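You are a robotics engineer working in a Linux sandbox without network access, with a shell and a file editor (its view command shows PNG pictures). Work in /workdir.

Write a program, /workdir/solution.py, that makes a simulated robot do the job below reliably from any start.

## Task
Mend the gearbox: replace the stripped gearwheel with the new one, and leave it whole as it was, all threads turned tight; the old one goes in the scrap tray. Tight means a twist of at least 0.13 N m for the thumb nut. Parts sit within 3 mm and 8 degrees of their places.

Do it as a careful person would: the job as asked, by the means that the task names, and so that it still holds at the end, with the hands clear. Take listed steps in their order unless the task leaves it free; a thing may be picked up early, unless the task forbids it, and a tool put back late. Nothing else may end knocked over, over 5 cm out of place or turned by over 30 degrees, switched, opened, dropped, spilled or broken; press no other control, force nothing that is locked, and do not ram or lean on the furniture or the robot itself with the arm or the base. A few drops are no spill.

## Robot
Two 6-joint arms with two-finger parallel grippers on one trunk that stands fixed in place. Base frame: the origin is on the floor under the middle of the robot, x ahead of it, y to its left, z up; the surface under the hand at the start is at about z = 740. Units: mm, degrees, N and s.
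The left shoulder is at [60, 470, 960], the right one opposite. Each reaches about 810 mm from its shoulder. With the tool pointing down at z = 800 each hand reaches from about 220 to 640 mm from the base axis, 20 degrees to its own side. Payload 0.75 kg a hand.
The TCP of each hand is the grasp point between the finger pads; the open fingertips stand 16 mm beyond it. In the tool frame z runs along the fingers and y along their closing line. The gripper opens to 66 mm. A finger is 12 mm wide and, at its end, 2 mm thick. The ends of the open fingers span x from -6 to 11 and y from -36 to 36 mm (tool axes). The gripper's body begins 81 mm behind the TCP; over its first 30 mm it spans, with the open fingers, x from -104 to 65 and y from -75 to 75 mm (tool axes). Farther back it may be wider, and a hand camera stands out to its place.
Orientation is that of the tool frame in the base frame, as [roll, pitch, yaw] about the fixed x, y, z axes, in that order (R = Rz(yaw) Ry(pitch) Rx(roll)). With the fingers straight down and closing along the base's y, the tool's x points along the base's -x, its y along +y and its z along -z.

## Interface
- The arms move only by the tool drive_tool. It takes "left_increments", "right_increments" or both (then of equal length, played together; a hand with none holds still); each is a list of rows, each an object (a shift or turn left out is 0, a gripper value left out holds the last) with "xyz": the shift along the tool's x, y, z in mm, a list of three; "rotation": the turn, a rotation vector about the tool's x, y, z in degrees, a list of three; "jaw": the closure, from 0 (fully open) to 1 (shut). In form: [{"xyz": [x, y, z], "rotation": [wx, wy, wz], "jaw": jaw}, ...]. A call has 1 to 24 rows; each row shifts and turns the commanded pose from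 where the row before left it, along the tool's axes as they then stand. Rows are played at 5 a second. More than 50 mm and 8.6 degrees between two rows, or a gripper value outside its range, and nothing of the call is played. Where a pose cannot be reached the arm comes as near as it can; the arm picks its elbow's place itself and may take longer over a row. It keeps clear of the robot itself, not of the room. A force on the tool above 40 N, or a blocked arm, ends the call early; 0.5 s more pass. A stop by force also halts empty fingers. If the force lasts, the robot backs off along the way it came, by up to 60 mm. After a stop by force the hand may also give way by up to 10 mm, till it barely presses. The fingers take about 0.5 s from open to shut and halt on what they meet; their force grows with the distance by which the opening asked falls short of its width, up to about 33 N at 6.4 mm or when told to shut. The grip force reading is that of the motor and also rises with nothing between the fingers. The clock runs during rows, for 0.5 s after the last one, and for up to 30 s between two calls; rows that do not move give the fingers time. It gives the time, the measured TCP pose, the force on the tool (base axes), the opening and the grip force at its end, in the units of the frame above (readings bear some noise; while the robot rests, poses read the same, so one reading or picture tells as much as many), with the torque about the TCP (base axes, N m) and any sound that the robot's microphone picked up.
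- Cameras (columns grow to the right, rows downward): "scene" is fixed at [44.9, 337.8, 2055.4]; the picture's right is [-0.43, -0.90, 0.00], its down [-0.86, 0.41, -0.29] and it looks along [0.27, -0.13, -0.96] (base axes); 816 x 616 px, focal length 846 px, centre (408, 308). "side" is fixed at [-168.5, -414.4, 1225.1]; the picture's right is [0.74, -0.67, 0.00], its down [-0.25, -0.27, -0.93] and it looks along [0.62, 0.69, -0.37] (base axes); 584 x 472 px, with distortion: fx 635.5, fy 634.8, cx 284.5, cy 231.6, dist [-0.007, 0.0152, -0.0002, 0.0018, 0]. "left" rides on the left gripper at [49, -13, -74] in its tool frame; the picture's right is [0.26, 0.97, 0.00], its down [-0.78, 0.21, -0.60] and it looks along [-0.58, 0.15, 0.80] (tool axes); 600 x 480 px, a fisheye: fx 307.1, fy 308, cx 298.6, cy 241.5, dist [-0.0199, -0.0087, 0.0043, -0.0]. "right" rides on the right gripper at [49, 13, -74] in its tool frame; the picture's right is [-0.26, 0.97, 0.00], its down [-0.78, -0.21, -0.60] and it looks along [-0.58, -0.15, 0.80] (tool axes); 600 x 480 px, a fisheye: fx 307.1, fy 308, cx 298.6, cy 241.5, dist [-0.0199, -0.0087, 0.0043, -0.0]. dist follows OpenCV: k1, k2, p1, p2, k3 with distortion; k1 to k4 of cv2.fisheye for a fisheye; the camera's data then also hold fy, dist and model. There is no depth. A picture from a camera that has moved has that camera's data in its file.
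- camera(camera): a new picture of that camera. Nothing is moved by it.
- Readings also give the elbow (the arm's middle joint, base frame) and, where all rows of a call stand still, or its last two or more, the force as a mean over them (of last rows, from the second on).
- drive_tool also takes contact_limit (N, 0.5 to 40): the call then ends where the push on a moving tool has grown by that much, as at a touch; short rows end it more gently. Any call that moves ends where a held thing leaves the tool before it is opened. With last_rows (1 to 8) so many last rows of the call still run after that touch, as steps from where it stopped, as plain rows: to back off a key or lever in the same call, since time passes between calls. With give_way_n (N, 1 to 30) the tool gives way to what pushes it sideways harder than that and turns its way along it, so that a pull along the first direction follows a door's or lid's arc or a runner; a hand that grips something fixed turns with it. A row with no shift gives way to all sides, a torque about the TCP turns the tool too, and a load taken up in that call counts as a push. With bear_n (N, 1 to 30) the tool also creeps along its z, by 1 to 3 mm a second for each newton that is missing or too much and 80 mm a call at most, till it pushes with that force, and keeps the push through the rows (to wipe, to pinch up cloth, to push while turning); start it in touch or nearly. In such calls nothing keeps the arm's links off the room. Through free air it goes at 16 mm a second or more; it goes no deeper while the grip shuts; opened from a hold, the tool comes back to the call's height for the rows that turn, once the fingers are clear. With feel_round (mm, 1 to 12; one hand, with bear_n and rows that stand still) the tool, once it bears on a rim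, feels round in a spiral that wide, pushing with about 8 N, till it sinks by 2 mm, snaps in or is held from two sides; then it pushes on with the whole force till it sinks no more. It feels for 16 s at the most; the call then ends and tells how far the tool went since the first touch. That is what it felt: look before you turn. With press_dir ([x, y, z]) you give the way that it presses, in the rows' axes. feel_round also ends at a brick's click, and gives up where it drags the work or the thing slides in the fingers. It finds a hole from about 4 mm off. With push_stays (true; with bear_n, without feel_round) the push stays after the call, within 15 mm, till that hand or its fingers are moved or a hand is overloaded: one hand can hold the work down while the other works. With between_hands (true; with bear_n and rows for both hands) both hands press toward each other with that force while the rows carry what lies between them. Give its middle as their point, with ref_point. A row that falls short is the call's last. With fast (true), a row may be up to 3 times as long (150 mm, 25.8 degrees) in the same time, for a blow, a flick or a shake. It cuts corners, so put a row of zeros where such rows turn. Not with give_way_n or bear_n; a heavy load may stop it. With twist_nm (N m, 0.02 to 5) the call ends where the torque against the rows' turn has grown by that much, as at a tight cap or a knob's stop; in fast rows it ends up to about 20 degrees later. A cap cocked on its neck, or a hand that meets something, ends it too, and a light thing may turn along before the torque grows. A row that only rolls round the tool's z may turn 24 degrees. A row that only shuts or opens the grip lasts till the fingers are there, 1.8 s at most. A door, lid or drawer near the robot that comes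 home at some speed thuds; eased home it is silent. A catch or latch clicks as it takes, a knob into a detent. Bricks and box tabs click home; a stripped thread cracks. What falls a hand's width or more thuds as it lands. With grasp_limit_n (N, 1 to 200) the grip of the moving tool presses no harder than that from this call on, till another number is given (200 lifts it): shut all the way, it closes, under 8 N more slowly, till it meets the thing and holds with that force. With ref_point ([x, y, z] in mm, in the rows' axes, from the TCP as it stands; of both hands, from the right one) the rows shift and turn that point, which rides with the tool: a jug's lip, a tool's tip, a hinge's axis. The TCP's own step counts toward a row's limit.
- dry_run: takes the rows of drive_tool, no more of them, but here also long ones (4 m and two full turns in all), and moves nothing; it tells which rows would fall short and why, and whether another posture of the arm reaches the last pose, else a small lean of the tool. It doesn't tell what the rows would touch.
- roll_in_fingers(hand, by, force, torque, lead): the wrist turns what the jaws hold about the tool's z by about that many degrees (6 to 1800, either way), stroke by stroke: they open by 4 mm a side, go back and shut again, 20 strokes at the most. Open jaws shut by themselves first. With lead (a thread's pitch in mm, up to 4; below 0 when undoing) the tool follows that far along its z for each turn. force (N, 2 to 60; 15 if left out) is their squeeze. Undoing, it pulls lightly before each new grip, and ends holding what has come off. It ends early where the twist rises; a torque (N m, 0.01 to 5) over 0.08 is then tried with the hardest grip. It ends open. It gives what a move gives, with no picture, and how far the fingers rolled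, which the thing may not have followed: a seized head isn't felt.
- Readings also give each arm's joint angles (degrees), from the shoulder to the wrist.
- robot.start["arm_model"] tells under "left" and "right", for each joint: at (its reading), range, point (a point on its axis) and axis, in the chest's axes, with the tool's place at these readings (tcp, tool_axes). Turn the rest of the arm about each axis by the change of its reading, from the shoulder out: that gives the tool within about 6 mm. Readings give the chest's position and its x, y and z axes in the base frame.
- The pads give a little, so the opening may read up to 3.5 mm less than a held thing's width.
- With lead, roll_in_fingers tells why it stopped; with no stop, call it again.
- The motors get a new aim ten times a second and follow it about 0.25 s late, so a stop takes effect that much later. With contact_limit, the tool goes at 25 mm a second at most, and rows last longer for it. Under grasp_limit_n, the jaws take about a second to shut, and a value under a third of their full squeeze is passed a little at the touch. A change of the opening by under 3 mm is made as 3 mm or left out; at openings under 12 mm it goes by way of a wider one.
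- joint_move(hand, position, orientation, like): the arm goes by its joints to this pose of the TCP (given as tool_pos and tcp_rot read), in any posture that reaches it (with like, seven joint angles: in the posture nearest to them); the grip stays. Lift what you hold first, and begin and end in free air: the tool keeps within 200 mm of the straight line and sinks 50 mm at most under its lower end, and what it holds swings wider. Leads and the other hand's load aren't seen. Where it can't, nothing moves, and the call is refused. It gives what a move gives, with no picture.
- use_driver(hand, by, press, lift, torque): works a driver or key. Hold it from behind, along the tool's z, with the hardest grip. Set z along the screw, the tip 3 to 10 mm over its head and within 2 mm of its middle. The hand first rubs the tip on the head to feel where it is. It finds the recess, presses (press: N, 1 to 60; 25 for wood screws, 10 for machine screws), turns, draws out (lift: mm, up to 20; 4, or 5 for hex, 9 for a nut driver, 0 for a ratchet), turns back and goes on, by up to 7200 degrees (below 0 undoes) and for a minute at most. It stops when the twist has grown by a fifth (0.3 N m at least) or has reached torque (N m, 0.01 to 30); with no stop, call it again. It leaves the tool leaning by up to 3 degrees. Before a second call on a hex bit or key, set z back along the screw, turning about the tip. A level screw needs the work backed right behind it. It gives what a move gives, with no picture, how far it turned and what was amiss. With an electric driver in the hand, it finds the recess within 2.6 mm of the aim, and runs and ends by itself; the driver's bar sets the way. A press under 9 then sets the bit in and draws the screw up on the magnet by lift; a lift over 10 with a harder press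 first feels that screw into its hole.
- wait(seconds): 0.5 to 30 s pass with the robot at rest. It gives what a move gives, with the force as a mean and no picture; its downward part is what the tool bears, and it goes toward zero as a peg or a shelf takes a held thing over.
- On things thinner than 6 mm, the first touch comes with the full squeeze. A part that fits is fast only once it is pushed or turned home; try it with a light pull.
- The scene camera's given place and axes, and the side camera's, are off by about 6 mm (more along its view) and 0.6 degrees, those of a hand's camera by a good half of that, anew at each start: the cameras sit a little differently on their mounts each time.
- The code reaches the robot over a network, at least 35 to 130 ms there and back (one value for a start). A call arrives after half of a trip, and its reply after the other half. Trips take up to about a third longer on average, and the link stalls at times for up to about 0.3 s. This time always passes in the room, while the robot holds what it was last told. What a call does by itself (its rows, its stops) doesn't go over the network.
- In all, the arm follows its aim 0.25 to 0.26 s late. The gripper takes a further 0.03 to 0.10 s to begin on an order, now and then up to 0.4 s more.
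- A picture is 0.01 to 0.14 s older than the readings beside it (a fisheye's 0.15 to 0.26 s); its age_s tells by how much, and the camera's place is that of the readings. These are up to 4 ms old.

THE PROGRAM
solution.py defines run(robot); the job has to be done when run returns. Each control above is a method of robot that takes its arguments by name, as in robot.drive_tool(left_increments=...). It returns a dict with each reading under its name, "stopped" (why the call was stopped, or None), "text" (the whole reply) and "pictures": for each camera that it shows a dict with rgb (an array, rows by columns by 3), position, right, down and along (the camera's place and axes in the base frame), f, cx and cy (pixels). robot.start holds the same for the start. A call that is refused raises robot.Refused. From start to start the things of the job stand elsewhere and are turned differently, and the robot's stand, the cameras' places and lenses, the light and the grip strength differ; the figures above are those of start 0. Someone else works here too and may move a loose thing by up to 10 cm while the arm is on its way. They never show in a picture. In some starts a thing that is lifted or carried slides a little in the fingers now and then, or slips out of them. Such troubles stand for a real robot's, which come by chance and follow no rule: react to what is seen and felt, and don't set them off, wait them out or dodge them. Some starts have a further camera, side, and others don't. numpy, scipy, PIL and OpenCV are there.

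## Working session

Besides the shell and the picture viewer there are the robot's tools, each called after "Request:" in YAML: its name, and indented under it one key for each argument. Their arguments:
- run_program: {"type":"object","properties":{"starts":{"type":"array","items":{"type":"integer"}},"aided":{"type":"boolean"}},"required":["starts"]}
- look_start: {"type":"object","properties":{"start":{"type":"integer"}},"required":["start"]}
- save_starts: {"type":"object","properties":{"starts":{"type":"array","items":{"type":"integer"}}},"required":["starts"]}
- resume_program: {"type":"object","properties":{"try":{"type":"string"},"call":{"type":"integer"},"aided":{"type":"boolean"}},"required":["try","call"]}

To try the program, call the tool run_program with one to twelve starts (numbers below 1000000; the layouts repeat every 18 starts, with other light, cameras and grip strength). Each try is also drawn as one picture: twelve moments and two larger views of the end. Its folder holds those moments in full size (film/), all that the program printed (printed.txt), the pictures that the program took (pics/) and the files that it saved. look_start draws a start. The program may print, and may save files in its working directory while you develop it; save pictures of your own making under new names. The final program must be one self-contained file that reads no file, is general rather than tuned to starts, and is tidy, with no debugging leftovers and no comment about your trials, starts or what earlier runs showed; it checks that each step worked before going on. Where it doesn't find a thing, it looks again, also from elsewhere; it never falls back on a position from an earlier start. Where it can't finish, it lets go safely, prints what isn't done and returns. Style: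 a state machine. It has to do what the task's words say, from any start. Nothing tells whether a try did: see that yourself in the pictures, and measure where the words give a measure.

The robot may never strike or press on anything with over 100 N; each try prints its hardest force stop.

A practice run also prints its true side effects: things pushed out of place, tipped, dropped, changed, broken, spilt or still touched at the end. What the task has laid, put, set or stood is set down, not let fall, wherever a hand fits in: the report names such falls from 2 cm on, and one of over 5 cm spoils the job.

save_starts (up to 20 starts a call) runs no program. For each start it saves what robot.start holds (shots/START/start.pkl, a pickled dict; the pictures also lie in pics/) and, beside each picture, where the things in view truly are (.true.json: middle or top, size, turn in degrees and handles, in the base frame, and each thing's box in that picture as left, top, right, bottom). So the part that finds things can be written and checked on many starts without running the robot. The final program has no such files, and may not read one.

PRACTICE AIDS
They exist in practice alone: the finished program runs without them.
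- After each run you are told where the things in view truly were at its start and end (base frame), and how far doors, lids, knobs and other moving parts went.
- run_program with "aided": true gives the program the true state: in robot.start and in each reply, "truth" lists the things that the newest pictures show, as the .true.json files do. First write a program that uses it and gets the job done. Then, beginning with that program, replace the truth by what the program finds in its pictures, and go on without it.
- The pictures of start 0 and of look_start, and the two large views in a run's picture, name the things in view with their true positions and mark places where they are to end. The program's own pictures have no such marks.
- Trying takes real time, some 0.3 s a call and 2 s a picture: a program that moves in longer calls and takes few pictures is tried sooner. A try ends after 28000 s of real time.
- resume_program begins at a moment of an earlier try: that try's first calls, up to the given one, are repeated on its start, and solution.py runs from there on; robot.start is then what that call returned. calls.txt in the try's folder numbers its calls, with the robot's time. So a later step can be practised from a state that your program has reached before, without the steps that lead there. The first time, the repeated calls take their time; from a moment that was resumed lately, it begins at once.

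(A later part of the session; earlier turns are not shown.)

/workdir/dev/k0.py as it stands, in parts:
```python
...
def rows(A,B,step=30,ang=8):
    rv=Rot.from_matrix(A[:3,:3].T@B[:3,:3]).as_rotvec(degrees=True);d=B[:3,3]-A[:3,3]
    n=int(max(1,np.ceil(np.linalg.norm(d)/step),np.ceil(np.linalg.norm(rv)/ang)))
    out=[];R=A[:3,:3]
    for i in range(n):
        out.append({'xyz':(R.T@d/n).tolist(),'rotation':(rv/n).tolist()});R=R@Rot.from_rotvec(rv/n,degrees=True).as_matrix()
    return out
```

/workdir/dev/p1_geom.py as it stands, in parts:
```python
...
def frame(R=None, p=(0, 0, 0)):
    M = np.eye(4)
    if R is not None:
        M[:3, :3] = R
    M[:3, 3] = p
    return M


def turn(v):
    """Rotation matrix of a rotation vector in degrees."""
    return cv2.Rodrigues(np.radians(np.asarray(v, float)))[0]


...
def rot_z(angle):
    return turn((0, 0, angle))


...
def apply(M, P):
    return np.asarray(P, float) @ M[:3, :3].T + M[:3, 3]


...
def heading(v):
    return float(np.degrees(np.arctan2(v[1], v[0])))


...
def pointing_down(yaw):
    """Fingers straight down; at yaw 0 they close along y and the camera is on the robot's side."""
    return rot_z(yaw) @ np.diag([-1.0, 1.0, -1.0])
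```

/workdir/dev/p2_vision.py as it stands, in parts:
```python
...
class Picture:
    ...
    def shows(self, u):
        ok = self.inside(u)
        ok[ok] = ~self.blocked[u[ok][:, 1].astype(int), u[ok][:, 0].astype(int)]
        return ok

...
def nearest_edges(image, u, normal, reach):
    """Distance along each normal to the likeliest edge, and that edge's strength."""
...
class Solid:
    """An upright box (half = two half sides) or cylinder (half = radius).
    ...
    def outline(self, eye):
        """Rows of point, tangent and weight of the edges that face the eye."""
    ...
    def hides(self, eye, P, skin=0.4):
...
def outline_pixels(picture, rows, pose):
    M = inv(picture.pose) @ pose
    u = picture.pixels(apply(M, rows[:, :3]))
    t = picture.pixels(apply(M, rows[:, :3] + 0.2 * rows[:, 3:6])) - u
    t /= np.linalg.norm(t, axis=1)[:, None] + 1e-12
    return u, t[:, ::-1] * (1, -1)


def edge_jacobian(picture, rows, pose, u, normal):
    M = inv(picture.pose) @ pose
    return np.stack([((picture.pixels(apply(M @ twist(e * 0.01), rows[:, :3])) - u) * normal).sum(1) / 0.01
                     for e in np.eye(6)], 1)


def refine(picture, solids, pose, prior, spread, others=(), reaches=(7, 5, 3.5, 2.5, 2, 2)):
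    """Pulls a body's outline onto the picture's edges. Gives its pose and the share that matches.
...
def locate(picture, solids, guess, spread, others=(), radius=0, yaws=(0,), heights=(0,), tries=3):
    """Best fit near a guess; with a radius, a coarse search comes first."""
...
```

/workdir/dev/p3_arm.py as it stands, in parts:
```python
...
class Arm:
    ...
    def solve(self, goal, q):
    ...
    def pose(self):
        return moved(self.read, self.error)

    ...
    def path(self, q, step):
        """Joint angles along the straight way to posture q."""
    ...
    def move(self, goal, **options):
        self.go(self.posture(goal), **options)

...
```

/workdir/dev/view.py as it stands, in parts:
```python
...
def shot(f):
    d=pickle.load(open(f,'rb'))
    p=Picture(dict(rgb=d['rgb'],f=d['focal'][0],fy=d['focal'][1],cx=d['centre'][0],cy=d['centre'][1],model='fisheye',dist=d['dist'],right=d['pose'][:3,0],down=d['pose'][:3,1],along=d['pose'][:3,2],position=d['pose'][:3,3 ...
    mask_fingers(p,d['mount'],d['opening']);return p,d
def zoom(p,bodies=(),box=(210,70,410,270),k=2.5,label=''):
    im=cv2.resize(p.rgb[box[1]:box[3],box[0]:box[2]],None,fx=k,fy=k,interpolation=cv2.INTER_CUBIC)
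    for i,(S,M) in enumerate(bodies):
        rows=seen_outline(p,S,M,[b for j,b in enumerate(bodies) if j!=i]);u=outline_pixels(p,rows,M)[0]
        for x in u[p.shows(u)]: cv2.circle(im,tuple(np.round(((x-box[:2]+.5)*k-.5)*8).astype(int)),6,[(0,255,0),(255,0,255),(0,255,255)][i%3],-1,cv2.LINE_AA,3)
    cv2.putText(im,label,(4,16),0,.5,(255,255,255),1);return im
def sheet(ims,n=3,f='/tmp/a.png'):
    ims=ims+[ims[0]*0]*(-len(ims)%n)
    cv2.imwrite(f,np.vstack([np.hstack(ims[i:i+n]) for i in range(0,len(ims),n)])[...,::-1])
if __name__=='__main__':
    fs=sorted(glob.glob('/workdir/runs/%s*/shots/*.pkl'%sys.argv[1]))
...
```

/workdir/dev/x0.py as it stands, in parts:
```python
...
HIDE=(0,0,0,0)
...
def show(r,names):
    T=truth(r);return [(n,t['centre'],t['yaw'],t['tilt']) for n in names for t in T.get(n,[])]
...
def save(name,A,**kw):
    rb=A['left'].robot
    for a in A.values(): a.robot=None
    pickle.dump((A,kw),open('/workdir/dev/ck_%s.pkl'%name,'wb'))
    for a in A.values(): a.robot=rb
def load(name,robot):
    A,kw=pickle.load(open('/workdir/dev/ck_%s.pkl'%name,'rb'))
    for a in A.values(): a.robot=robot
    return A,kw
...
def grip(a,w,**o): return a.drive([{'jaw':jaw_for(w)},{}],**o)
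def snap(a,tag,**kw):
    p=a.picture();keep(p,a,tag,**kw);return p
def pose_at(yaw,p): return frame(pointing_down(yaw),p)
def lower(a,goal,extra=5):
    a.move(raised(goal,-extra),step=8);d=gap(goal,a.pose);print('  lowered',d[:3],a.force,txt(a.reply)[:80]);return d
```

Request:
resume_program:
  try: "runs/014_start0"
  call: 177
  aided: true

```text
start 0: the program ran to its end; ended at 338 s after 43 calls; force stops 0; side effects: gb stripped is still touched; picture: runs/015_start0/film.png
truly, at the start (base frame, mm): gearbox bed middle [357.0, 122.0, 799.0], turned -65.0 degrees; idler gear middle [350.0, 137.0, 809.0], turned -65.0 degrees; gearwheel middle [414.0, 327.0, 757.0], turned 135.0 degrees; bearing bar middle [357.0, 122.0, 831.0], turned -65.0 degrees; thumb nut middle [330.0, 178.0, 843.0], turned -65.0 degrees; thumb nut middle [383.0, 66.0, 843.0], turned -65.0 degrees; stripped gearwheel middle [364.0, 106.0, 817.0], turned -65.0 degrees; scrap top [445.0, -42.0, 753.0], turned 149.0 degrees; scrap tray middle [445.0, -42.0, 760.0], turned 149.0 degrees; gearbox work board middle [388.0, 107.0, 744.0], turned -81.0 degrees; blue club t-shirt middle [514.0, -415.0, 775.0], its own corners (two of the hem, then the upper outer ends) [[539.0, -474.0, 741.0], [491.0, -424.0, 741.0], [525.0, -309.0, 741.0], [553.0, -390.0, 741.0]], the middle of its top edge [536.0, -399.0, 817.0], 17% lying open
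truly, at the end (base frame, mm): gearbox bed middle [357.0, 122.0, 799.0], turned -65.0 degrees; idler gear middle [349.0, 137.0, 809.0], turned -65.0 degrees; gearwheel middle [414.0, 327.0, 757.0], turned 136.0 degrees; bearing bar middle [466.0, 456.0, 745.0], turned -91.0 degrees; thumb nut middle [330.0, 442.0, 747.0], turned -145.0 degrees; thumb nut middle [386.0, 443.0, 747.0], turned -141.0 degrees; stripped gearwheel middle [363.0, 106.0, 883.0], turned -65.0 degrees; scrap top [445.0, -42.0, 753.0], turned 149.0 degrees; gearbox work board middle [388.0, 107.0, 744.0], turned -81.0 degrees; scrap tray middle [445.0, -42.0, 760.0], turned 149.0 degrees; blue club t-shirt middle [514.0, -415.0, 775.0], its own corners (two of the hem, then the upper outer ends) [[539.0, -474.0, 741.0], [491.0, -424.0, 741.0], [525.0, -309.0, 741.0], [553.0, -390.0, 741.0]], the middle of its top edge [536.0, -399.0, 817.0], 17% lying open; gearbox leaflet middle [704.0, 207.0, 873.0], turned -97.0 degrees
  fix 0.73 chg [0.59 0.49 0.26] box [-0.78 -0.04  0.11] in box [ -0.4   -1.11 111.84]
  fix 0.66 chg [-0.14 -0.25  0.41] box [ 0.64 -1.04  0.01] in box [ 0.98 -1.35 94.09]
21.5
  fix 0.67 chg [-0.88 -0.49  0.63] box [-1.    0.86 -0.13] in box [ 1.23  0.02 93.62]
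[ 0.05 -0.6   0.92 -0.23 -0.1  -0.04] [-0.3  0.5 -1. ]
  fix 0.95 chg [-0.05 -0.04  2.18] box [-2.89  0.2  -0.08] in box [  2.6    3.61 127.87]
     [('bearing bar', [357.0, 122.0, 865.0], -65.0, 1), ('gearbox bed', [357.0, 122.0, 799.0], -65.0, 0)]
  lowered [-0.87  1.11 -0.83] [0.4 0.7 7.2] clock: 305.2 | left joints allow a turn about the tool's z of: [80.0, -270.0]
     [('bearing bar', [466.0, 456.0, 745.0], -91.0, 0)]
  fix 0.86 chg [ 1.02  1.93 -3.87] box [-0.54  0.87 -0.16] in box [ 18.44  -8.49 171.49]
  fix 0.82 chg [-0.46  0.05  0.9 ] box [0.01 0.35 0.17] in box [ 17.24   0.31 138.63]
  fix 0.85 chg [ 0.47 -1.22  2.14] box [-1.5  -1.99  0.23] in box [ 14.53   3.22 130.  ]
  fix 0.74 chg [ 0.91 -1.03  0.64] box [ 2.05 -3.52 -0.17] in box [13.3  -2.69 77.41]
48.5
  fix 0.70 chg [-0.58  0.63 -2.  ] box [1.49 0.9  0.02] in box [17.74 -0.27 75.33]
[-0.12 -0.68  1.43 -0.24 -0.14 -0.19] [-0.8  1.8 -1.5]
  fix 0.90 chg [ 1.1  -0.64  1.41] box [-1.93  0.12 -0.2 ] in box [ 18.52   1.95 112.52]
     [('stripped gearwheel', [364.0, 106.0, 853.0], -65.0, 2), ('idler gear', [349.0, 137.0, 809.0], -65.0, 0), ('gearbox bed', [357.0, 122.0, 799.0], -65.0, 0)]
  fix 0.95 chg [ 0.91 -0.89  1.93] box [-3.59 -0.18 -0.07] in box [ 19.68   5.84 143.53]
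saved 337.5
```

```bash
cd /workdir/dev; tail -1 ../runs/015_start0/calls.txt; python3 view.py 015; python3 view.py 015 [4,8,10,11,14,16] "(130,0,470,340)"
```

```text
220 337.6 s camera
001_bar 002_bar 003_bar 004_barup 005_barup 006_barlow 007_barfree 008_barfree 009_barfree 010_open 011_open 012_open 013_open 014_gearheld 015_gearup 016_gearup
```

View /tmp/a.png

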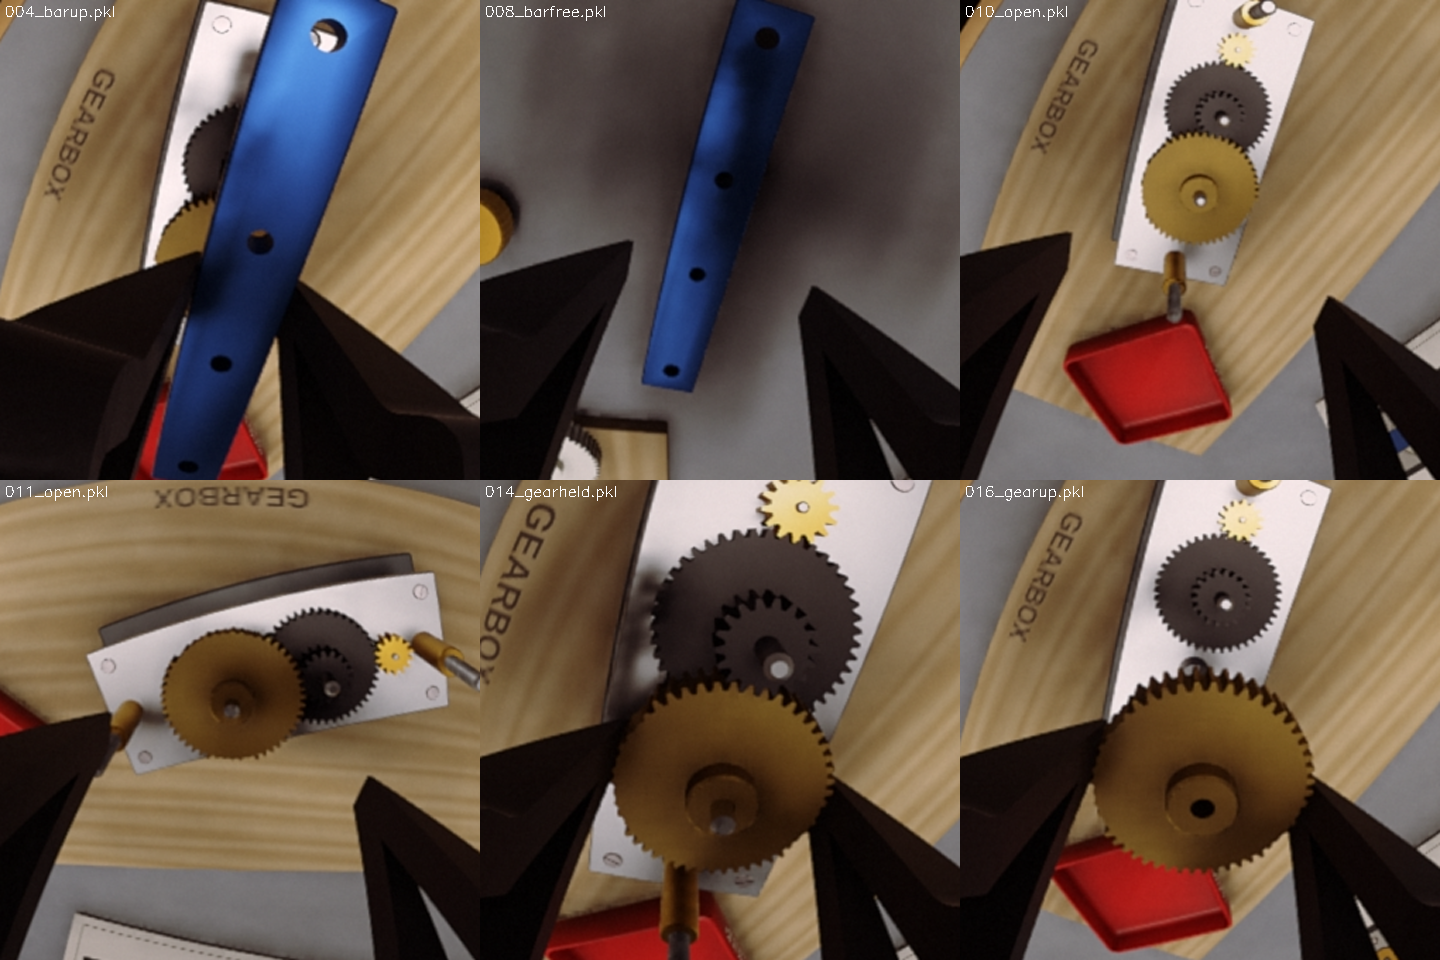

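```bash
cd /workdir; cat > solution.py <<'E'
import sys;sys.path.insert(0,'/workdir/dev')
from x0 import *
def run(robot):
    A,kw=load('gear',robot);a=A['left'];G=kw['G'];G=frame(rot_z(-65),(356,108,749));a.error=np.array([2,-5,-1,3.4,1.0,0])
    tr=lambda *n:print('    ',show(robot.camera(camera='scene'),n))
    B=lambda x,z,yaw=0,y=0:pose_at(heading(G[:3,0])+yaw,apply(G,(x,y,z)))
    t=np.array([443,-56,753.]);hd=heading(t-a.shoulder)
    L=lambda z,lean:frame(rot_z(hd)@turn((0,-lean,0))@pointing_down(0),t+(0,0,z))
    a.move(L(130,20));print(gap(L(130,20),a.pose),a.joints);snap(a,'tray')
    a.move(L(45,20));snap(a,'tray');tr('stripped gearwheel');lower(a,L(22,20));snap(a,'tray');tr('stripped gearwheel');grip(a,62);snap(a,'tray');a.move(L(130,20));snap(a,'tray');tr('stripped gearwheel','scrap tray')
    for x,y,z,yaw in((17,0,150,0),(17,0,120,40),(17,0,120,90),(0,0,125,140),(-30,0,130,180),(50,0,130,200)):
        a.move(B(x,z,yaw,y),opening=66);snap(a,'empty',G=G)
    for x,y,z,yaw in((17,0,125,-50),(17,0,125,0)):
        a.move(B(x,z,yaw,y),opening=66);snap(a,'empty',G=G)
    a.move(B(17,170))
    for z in(900,820,785):
        a.move(pose_at(-65,(413,313,z)));snap(a,'new')
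    save('new',A,G=G);print('saved',a.reply['clock'])
E
```

```text
(no output)
```

Request:
resume_program:
  try: "runs/015_start0"
  call: 220
  aided: true

```text
start 0: the program ran to its end; ended at 392 s after 38 calls; force stops 0; side effects: none; picture: runs/016_start0/film.png
truly, at the start (base frame, mm): gearbox bed middle [357.0, 122.0, 799.0], turned -65.0 degrees; idler gear middle [350.0, 137.0, 809.0], turned -65.0 degrees; gearwheel middle [414.0, 327.0, 757.0], turned 135.0 degrees; bearing bar middle [357.0, 122.0, 831.0], turned -65.0 degrees; thumb nut middle [330.0, 178.0, 843.0], turned -65.0 degrees; thumb nut middle [383.0, 66.0, 843.0], turned -65.0 degrees; stripped gearwheel middle [364.0, 106.0, 817.0], turned -65.0 degrees; scrap top [445.0, -42.0, 753.0], turned 149.0 degrees; scrap tray middle [445.0, -42.0, 760.0], turned 149.0 degrees; gearbox work board middle [388.0, 107.0, 744.0], turned -81.0 degrees; blue club t-shirt middle [514.0, -415.0, 775.0], its own corners (two of the hem, then the upper outer ends) [[539.0, -474.0, 741.0], [491.0, -424.0, 741.0], [525.0, -309.0, 741.0], [553.0, -390.0, 741.0]], the middle of its top edge [536.0, -399.0, 817.0], 17% lying open
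truly, at the end (base frame, mm): gearbox bed middle [357.0, 122.0, 799.0], turned -65.0 degrees; idler gear middle [349.0, 137.0, 809.0], turned -65.0 degrees; gearwheel middle [414.0, 327.0, 757.0], turned 136.0 degrees; bearing bar middle [466.0, 456.0, 745.0], turned -91.0 degrees; thumb nut middle [330.0, 442.0, 747.0], turned -145.0 degrees; thumb nut middle [386.0, 443.0, 747.0], turned -141.0 degrees; stripped gearwheel middle [446.0, -46.0, 761.0], turned -52.0 degrees; scrap top [442.0, -46.0, 753.0], turned 149.0 degrees; gearbox work board middle [388.0, 107.0, 744.0], turned -81.0 degrees; gearbox leaflet middle [704.0, 207.0, 873.0], turned -97.0 degrees; blue club t-shirt middle [514.0, -415.0, 775.0], its own corners (two of the hem, then the upper outer ends) [[539.0, -474.0, 741.0], [491.0, -424.0, 741.0], [525.0, -309.0, 741.0], [553.0, -390.0, 741.0]], the middle of its top edge [536.0, -399.0, 817.0], 17% lying open; scrap tray middle [442.0, -46.0, 760.0], turned 149.0 degrees; tape measure middle [700.0, 604.0, 773.0], turned -115.0 degrees; enamel mug middle [800.0, 514.0, 780.0], turned -40.0 degrees
[ 0.9  -0.1  -4.3   0.27  0.19  0.17] [53.38 51.03 46.4   1.47 59.61 -0.72]
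     [('stripped gearwheel', [445.0, -42.0, 785.0], -55.0, 19)]
  lowered [ 1.2 -1.3  1.8] [ 7.1 -9.2  3. ] clock: 344.6 | left joints allow a turn about the tool's z of: [170.0, -170.0]
     [('stripped gearwheel', [447.0, -44.0, 766.0], -54.0, 12)]
     [('stripped gearwheel', [446.0, -46.0, 761.0], -52.0, 0), ('scrap tray', [442.0, -46.0, 760.0], 149.0, 0)]
saved 392.2
```

```bash
cd /workdir/dev; tail -1 ../runs/016_start0/calls.txt; python3 view.py 016; python3 view.py 016 [3,7,8,9,13,16] "(130,0,470,340)"
```

```text
258 392.2 s camera
001_tray 002_tray 003_tray 004_tray 005_tray 006_empty 007_empty 008_empty 009_empty 010_empty 011_empty 012_empty 013_empty 014_new 015_new 016_new
```

View /tmp/a.png

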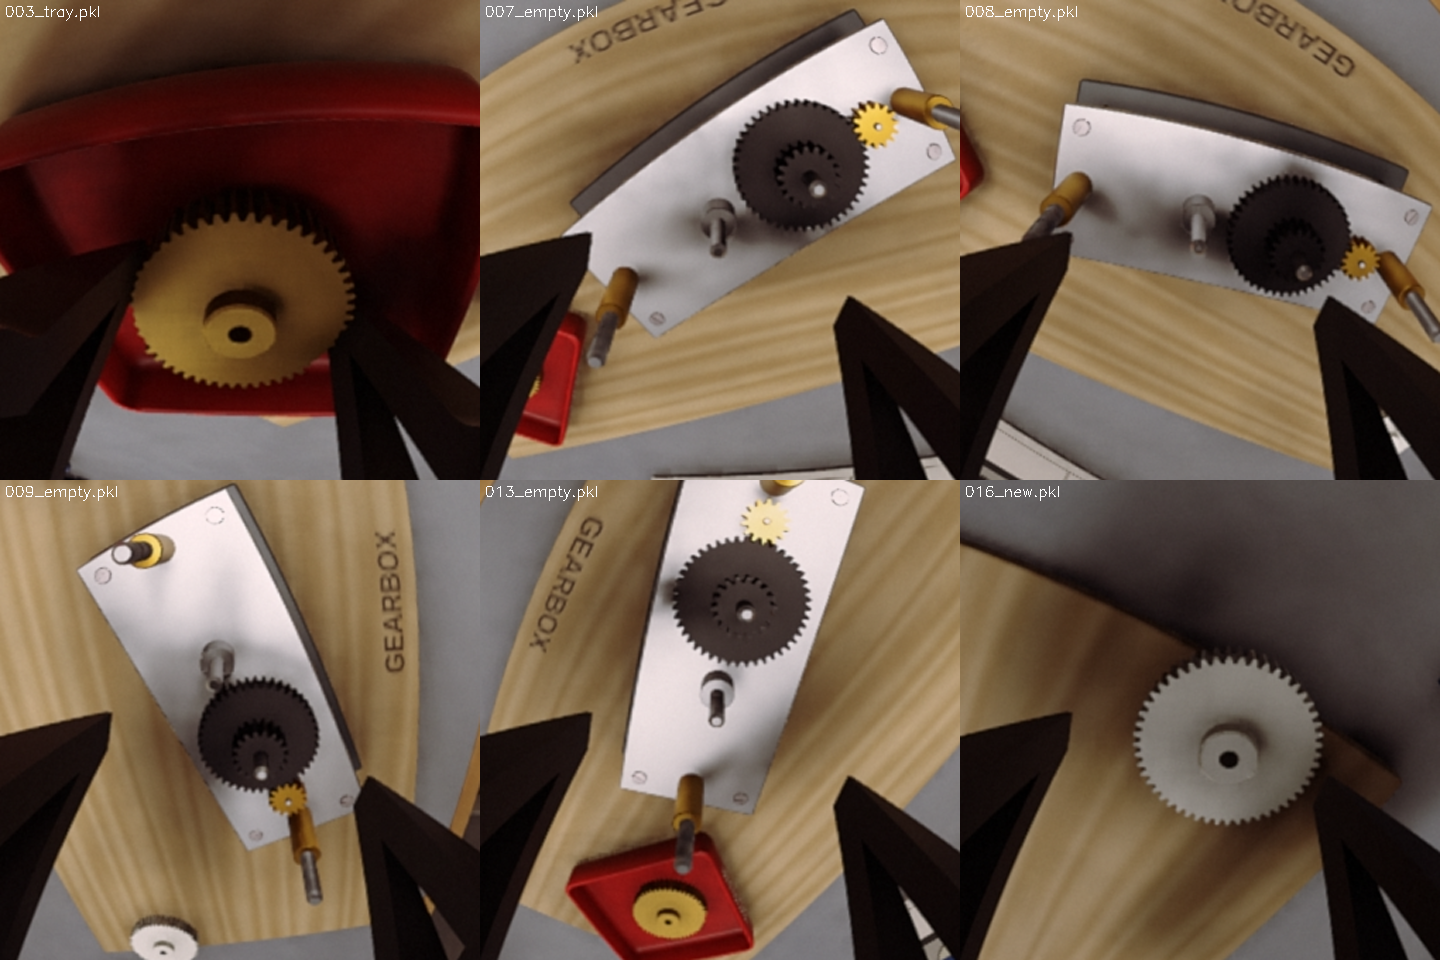

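```bash
cd /workdir/dev; cat > cal.py <<'E'
from view import *
P=dict(bt=8,px=72,py=30,pz=49,pt=4,sx=65,sy=23,sr=2.8,plr=4.5,str=2.9,stt=2.2,stz=101,pinr=2.4,pint=1.7,pinz=85,colr=5.5,colz=60,idr=20.5,idz=59,mx=-45,mr=7.5,mz=59,
 bary=11,barx=73,hole=2.6,shole=3.4,nr=12.3,nk=12.9,nz=91,nb=3,gr=23.5,gz=70,hub=7.5,bore=2.6)
def model(P,bar=False,gear=False,nuts={}):
    g=type('g',(),P);S=[Solid(0,0,0,g.bt,(78,36),(1,.2,1,1)),Solid(0,0,g.pz-g.pt,g.pz,(g.px,g.py),(1,.5,.5,0))]
    S+=[Solid(i*g.sx,j*g.sy,g.pz,g.pz,g.sr,(.3,0,0,0)) for i in(1,-1) for j in(1,-1)]
    S+=[Solid(-17,0,50,g.idz,g.idr,(.5,0,0,0)),Solid(-17,0,59,71,11,HIDE),Solid(g.mx,0,50,g.mz,g.mr,(.3,0,0,0))]
    for x in(-62,62):
        S+=[Solid(x,0,g.pz,77,g.plr,(1,1,1,1))]
        if x not in nuts:S+=[Solid(x,0,77,g.stz-.7,g.str,(1,0,0,1)),Solid(x,0,g.stz,g.stz,g.stt,(1,0,0,0))]
        else:
            h=nuts[x];S+=[Solid(x,0,g.nz+h,100.3+h,g.nk,(0,0,.5,.5)),Solid(x,0,101+h,101+h,g.nr,(1.5,0,0,0)),Solid(x,0,101+h,101+h,g.nb,(2,0,0,0))]
    if not bar:
        for x in(-17,17):S+=[Solid(x,0,60,g.pinz-.7,g.pinr,(0,0,0,1)),Solid(x,0,g.pinz,g.pinz,g.pint,(1.5,0,0,0))]
    S+=[Solid(17,0,g.pz,g.colz,g.colr,(1,.5,.5,.5))]
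    if gear:S+=[Solid(17,0,60,g.gz,g.gr,(.5,0,0,0)),Solid(17,0,g.gz,76,g.hub,(.5,.5,.5,0))]
    if bar:S+=[Solid(0,0,77,87,(g.barx,g.bary),(1,.4,.6,1))]+[Solid(x,0,87,87,g.hole) for x in(-17,17)]
    return S
def items():
    R=lambda r,i:sorted(glob.glob('/workdir/runs/%s*/shots/%03d*.pkl'%(r,i)))[0];L=[]
    for i in(1,2,3):L.append((R('013',i),dict(bar=1,gear=1,nuts={62:0,-62:0}),None))
    for i in(12,13,14,15):L.append((R('013',i),dict(bar=1,gear=1,nuts={62:0,-62:6}),None))
    for i in(9,10):L.append((R('014',i),dict(bar=1,gear=1,nuts={62:0}),None))
    L.append((R('014',25),dict(bar=1,gear=1),None))
    for i in(1,2):L.append((R('015',i),dict(bar=1,gear=1),None))
    for i in(10,11,12,13):L.append((R('015',i),dict(gear=1),None))
    for i in range(6,14):L.append((R('016',i),dict(),None))
    return L
if __name__=='__main__':
    D=[]
    for f,kw,_ in items():
        p,d=shot(f);M,sc=locate(p,model(P,**kw),d['G'],(8,8,8,4,4,4),(),25,(-3,0,3),(-6,0,6),5);D.append([p,kw,M,d,f]);print(f[14:],round(sc,2),gap(d['G'],M))
    names=list(P)
    for it,reach in enumerate((3,3,2.5,2,2,2)):
        H=np.eye(len(names))*2.;b=np.zeros(len(names));tot=0
        for e in D:
            p,kw,M,d,f=e;S=model(P,**kw);M,sc=refine(p,S,M,M,(8,8,8,4,4,4),reaches=(reach,2,2));e[2]=M;tot+=sc/len(D)
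            eye=(inv(M)@p.pose)[:3,3];rows=np.vstack([s.outline(eye) for s in S]);k=np.ones(len(rows),bool)
            for s in S:k&=~s.hides(eye,rows[:,:3])
            u,n=outline_pixels(p,rows,M);k&=p.shows(u);dist,st=nearest_edges(p.soft,u[k],n[k],reach);w=rows[k,6]*np.clip(st/.04,0,1)/(1+(dist/(.4*reach))**2)
            Jp=edge_jacobian(p,rows[k],M,u[k],n[k]);Jq=[]
            for nm in names:
                r2=np.vstack([s.outline(eye) for s in model({**P,nm:P[nm]+1e-4},**kw)])
                Jq.append(((outline_pixels(p,r2,M)[0]-u)*n).sum(1)[k]/1e-4 if len(r2)==len(rows) else np.zeros(k.sum()))
            Jq=np.array(Jq).T;Jq[np.abs(Jq)>50]=0;Jq=Jq-Jp@np.linalg.solve(Jp.T@(w[:,None]*Jp),Jp.T@(w[:,None]*Jq))
            H+=Jq.T@(w[:,None]*Jq);b+=Jq.T@(w*dist)
        x=np.linalg.solve(H,b)
        for nm,v in zip(names,x):P[nm]=round(P[nm]+v+1e-3*np.random.rand(),3)
        print(tot)
    print({k:(round(float(v),2),round(float(s),2)) for (k,v),s in zip(P.items(),np.sqrt(np.diag(np.linalg.inv(H))))})
    for p,kw,M,d,f in D:print(f[14:],gap(d['read'],frame(rot_z(-65),(357,122,749))@inv(M)@p.pose@inv(d['mount'])))
    pickle.dump(P,open('P.pkl','wb'))
    sheet([zoom(D[i][0],[(model(P,**D[i][1]),D[i][2])],(170,20,430,280),2.7) for i in(9,15,17,19)],2)
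E
time python3 cal.py
```

```text
013_start0/shots/001_box.pkl 0.71 [ 0.01  0.01  0.06  0.01 -0.01  0.03]
013_start0/shots/002_box.pkl 0.7 [ 0.06 -0.14  0.05 -0.09 -0.03  0.04]
013_start0/shots/003_box.pkl 0.65 [ 0.06 -0.04  0.03 -0.06 -0.02  0.06]
013_start0/shots/012_box.pkl 0.7 [ 0.1   0.33  0.56  0.06 -0.14  0.24]
013_start0/shots/013_held.pkl 0.67 [ 0.31 -0.88  1.91 -0.53 -0.    0.27]
013_start0/shots/014_box.pkl 0.7 [ 0.14  0.64  0.74  0.18 -0.23  0.34]
013_start0/shots/015_held.pkl 0.63 [-2.38  5.45 -2.62  2.32  1.1   0.33]
014_start0/shots/009_box.pkl 0.77 [-0.01 -0.01  0.09  0.01  0.01  0.02]
014_start0/shots/010_box.pkl 0.73 [-0.04  0.    0.11  0.03  0.    0.05]
014_start0/shots/025_bar.pkl 0.7 [ 0.03  0.1   0.47 -0.21 -0.2   0.04]
015_start0/shots/001_bar.pkl 0.63 [ 0.33  0.11  0.04 -0.17 -0.38 -0.1 ]
015_start0/shots/002_bar.pkl 0.6 [ 0.14  0.93  0.84  0.14 -0.5   0.03]
015_start0/shots/010_open.pkl 0.66 [ 0.15  0.33  0.56  0.88 -0.41  0.17]
015_start0/shots/011_open.pkl 0.64 [ 0.01  0.17  0.12  0.81 -0.09  0.07]
015_start0/shots/012_open.pkl 0.59 [-0.62  0.01  0.03  0.43  1.36  0.22]
015_start0/shots/013_open.pkl 0.57 [-2.19  0.21  0.85 -1.07  2.29  0.02]
016_start0/shots/006_empty.pkl 0.69 [-2.76  0.11 -0.52  0.    0.62  0.77]
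016_start0/shots/007_empty.pkl 0.62 [-1.95  0.13 -0.64 -0.02  0.06  0.79]
016_start0/shots/008_empty.pkl 0.59 [-1.51  0.48 -0.51  0.05 -0.16  0.87]
016_start0/shots/009_empty.pkl 0.66 [-1.54  0.64 -0.79 -0.06  0.06  0.95]
016_start0/shots/010_empty.pkl 0.67 [-0.13  1.5  -1.18  0.43 -0.74  0.71]
016_start0/shots/011_empty.pkl 0.63 [-2.7   2.06 -1.71  1.08 -0.22  0.67]
016_start0/shots/012_empty.pkl 0.66 [-1.7   0.28 -0.76  0.24 -0.35  0.86]
016_start0/shots/013_empty.pkl 0.6 [-1.13  0.01 -1.34  0.22 -0.51  1.17]
0.6581349265008888
0.7255165385234233
0.7640366598200558
0.7787193718168618
0.7817165845945123
0.78370201260043
{'bt': (8.59, 0.2), 'px': (71.57, 0.04), 'py': (29.55, 0.02), 'pz': (48.38, 0.08), 'pt': (1.7, 0.37), 'sx': (64.64, 0.08), 'sy': (22.31, 0.07), 'sr': (3.14, 0.05), 'plr': (5.22, 0.02), 'str': (2.92, 0.02), 'stt': (2.0, 0.03), 'stz': (100.98, 0.08), 'pinr': (2.31, 0.03), 'pint': (1.47, 0.02), 'pinz': (83.51, 0.11), 'colr': (5.86, 0.05), 'colz': (60.15, 0.24), 'idr': (21.43, 0.08), 'idz': (58.23, 0.26), 'mx': (-45.18, 0.15), 'mr': (6.86, 0.13), 'mz': (59.1, 0.43), 'bary': (10.61, 0.02), 'barx': (72.58, 0.07), 'hole': (2.54, 0.03), 'shole': (3.4, 0.71), 'nr': (12.34, 0.02), 'nk': (13.15, 0.06), 'nz': (91.74, 0.16), 'nb': (3.2, 0.03), 'gr': (24.03, 0.08), 'gz': (70.28, 0.19), 'hub': (7.73, 0.07), 'bore': (2.6, 0.71)}
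013_start0/shots/001_box.pkl [ 4.    7.88 -0.75  3.48  0.63 -0.53]
013_start0/shots/002_box.pkl [ 5.23  7.93 -1.92  3.35  1.77 -1.07]
013_start0/shots/003_box.pkl [ 5.02  7.99 -1.88  3.5   1.63 -1.23]
013_start0/shots/012_box.pkl [ 5.2   8.48 -1.69  3.48  1.43  0.08]
013_start0/shots/013_held.pkl [ 4.36  7.64 -2.34  4.42  1.4  -2.98]
013_start0/shots/014_box.pkl [ 4.4   7.67 -1.99  3.48  1.63 -1.03]
013_start0/shots/015_held.pkl [ 4.57  7.6  -1.86  4.14  1.35 -2.72]
014_start0/shots/009_box.pkl [ 5.38  8.37 -1.99  3.31  1.48 -0.52]
014_start0/shots/010_box.pkl [ 5.25  8.47 -2.34  3.12  1.35 -0.75]
014_start0/shots/025_bar.pkl [ 4.15  8.89 -2.57  3.13  0.74 -0.8 ]
015_start0/shots/001_bar.pkl [ 4.57  9.09 -1.63  3.45  0.73 -0.8 ]
015_start0/shots/002_bar.pkl [ 4.19  9.42 -2.18  3.4   0.75 -0.88]
015_start0/shots/010_open.pkl [ 5.06  8.89 -2.29  3.34  0.44 -0.59]
015_start0/shots/011_open.pkl [ 4.93  8.26 -2.12  3.38  0.97 -0.81]
015_start0/shots/012_open.pkl [ 4.41  8.42 -2.23  3.32  0.77 -0.88]
015_start0/shots/013_open.pkl [ 4.82  9.37 -2.18  3.44  0.89 -0.83]
016_start0/shots/006_empty.pkl [ 4.25  8.5  -2.17  3.37  0.5  -0.62]
016_start0/shots/007_empty.pkl [ 4.59  8.75 -2.    3.36  0.85 -0.78]
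016_start0/shots/008_empty.pkl [ 4.79  8.46 -2.22  3.58  1.2  -0.88]
016_start0/shots/009_empty.pkl [ 4.68  8.05 -1.92  3.73  1.24 -0.88]
016_start0/shots/010_empty.pkl [ 4.86  8.38 -1.8   3.36  1.55 -0.99]
016_start0/shots/011_empty.pkl [ 5.02  8.75 -2.05  3.37  1.24 -0.79]
016_start0/shots/012_empty.pkl [ 5.09  9.1  -1.83  3.07  1.21 -0.89]
016_start0/shots/013_empty.pkl [ 4.44  8.75 -2.08  3.34  0.58 -0.81]
real	0m35.435s
user	0m35.114s
sys	0m0.416s
```

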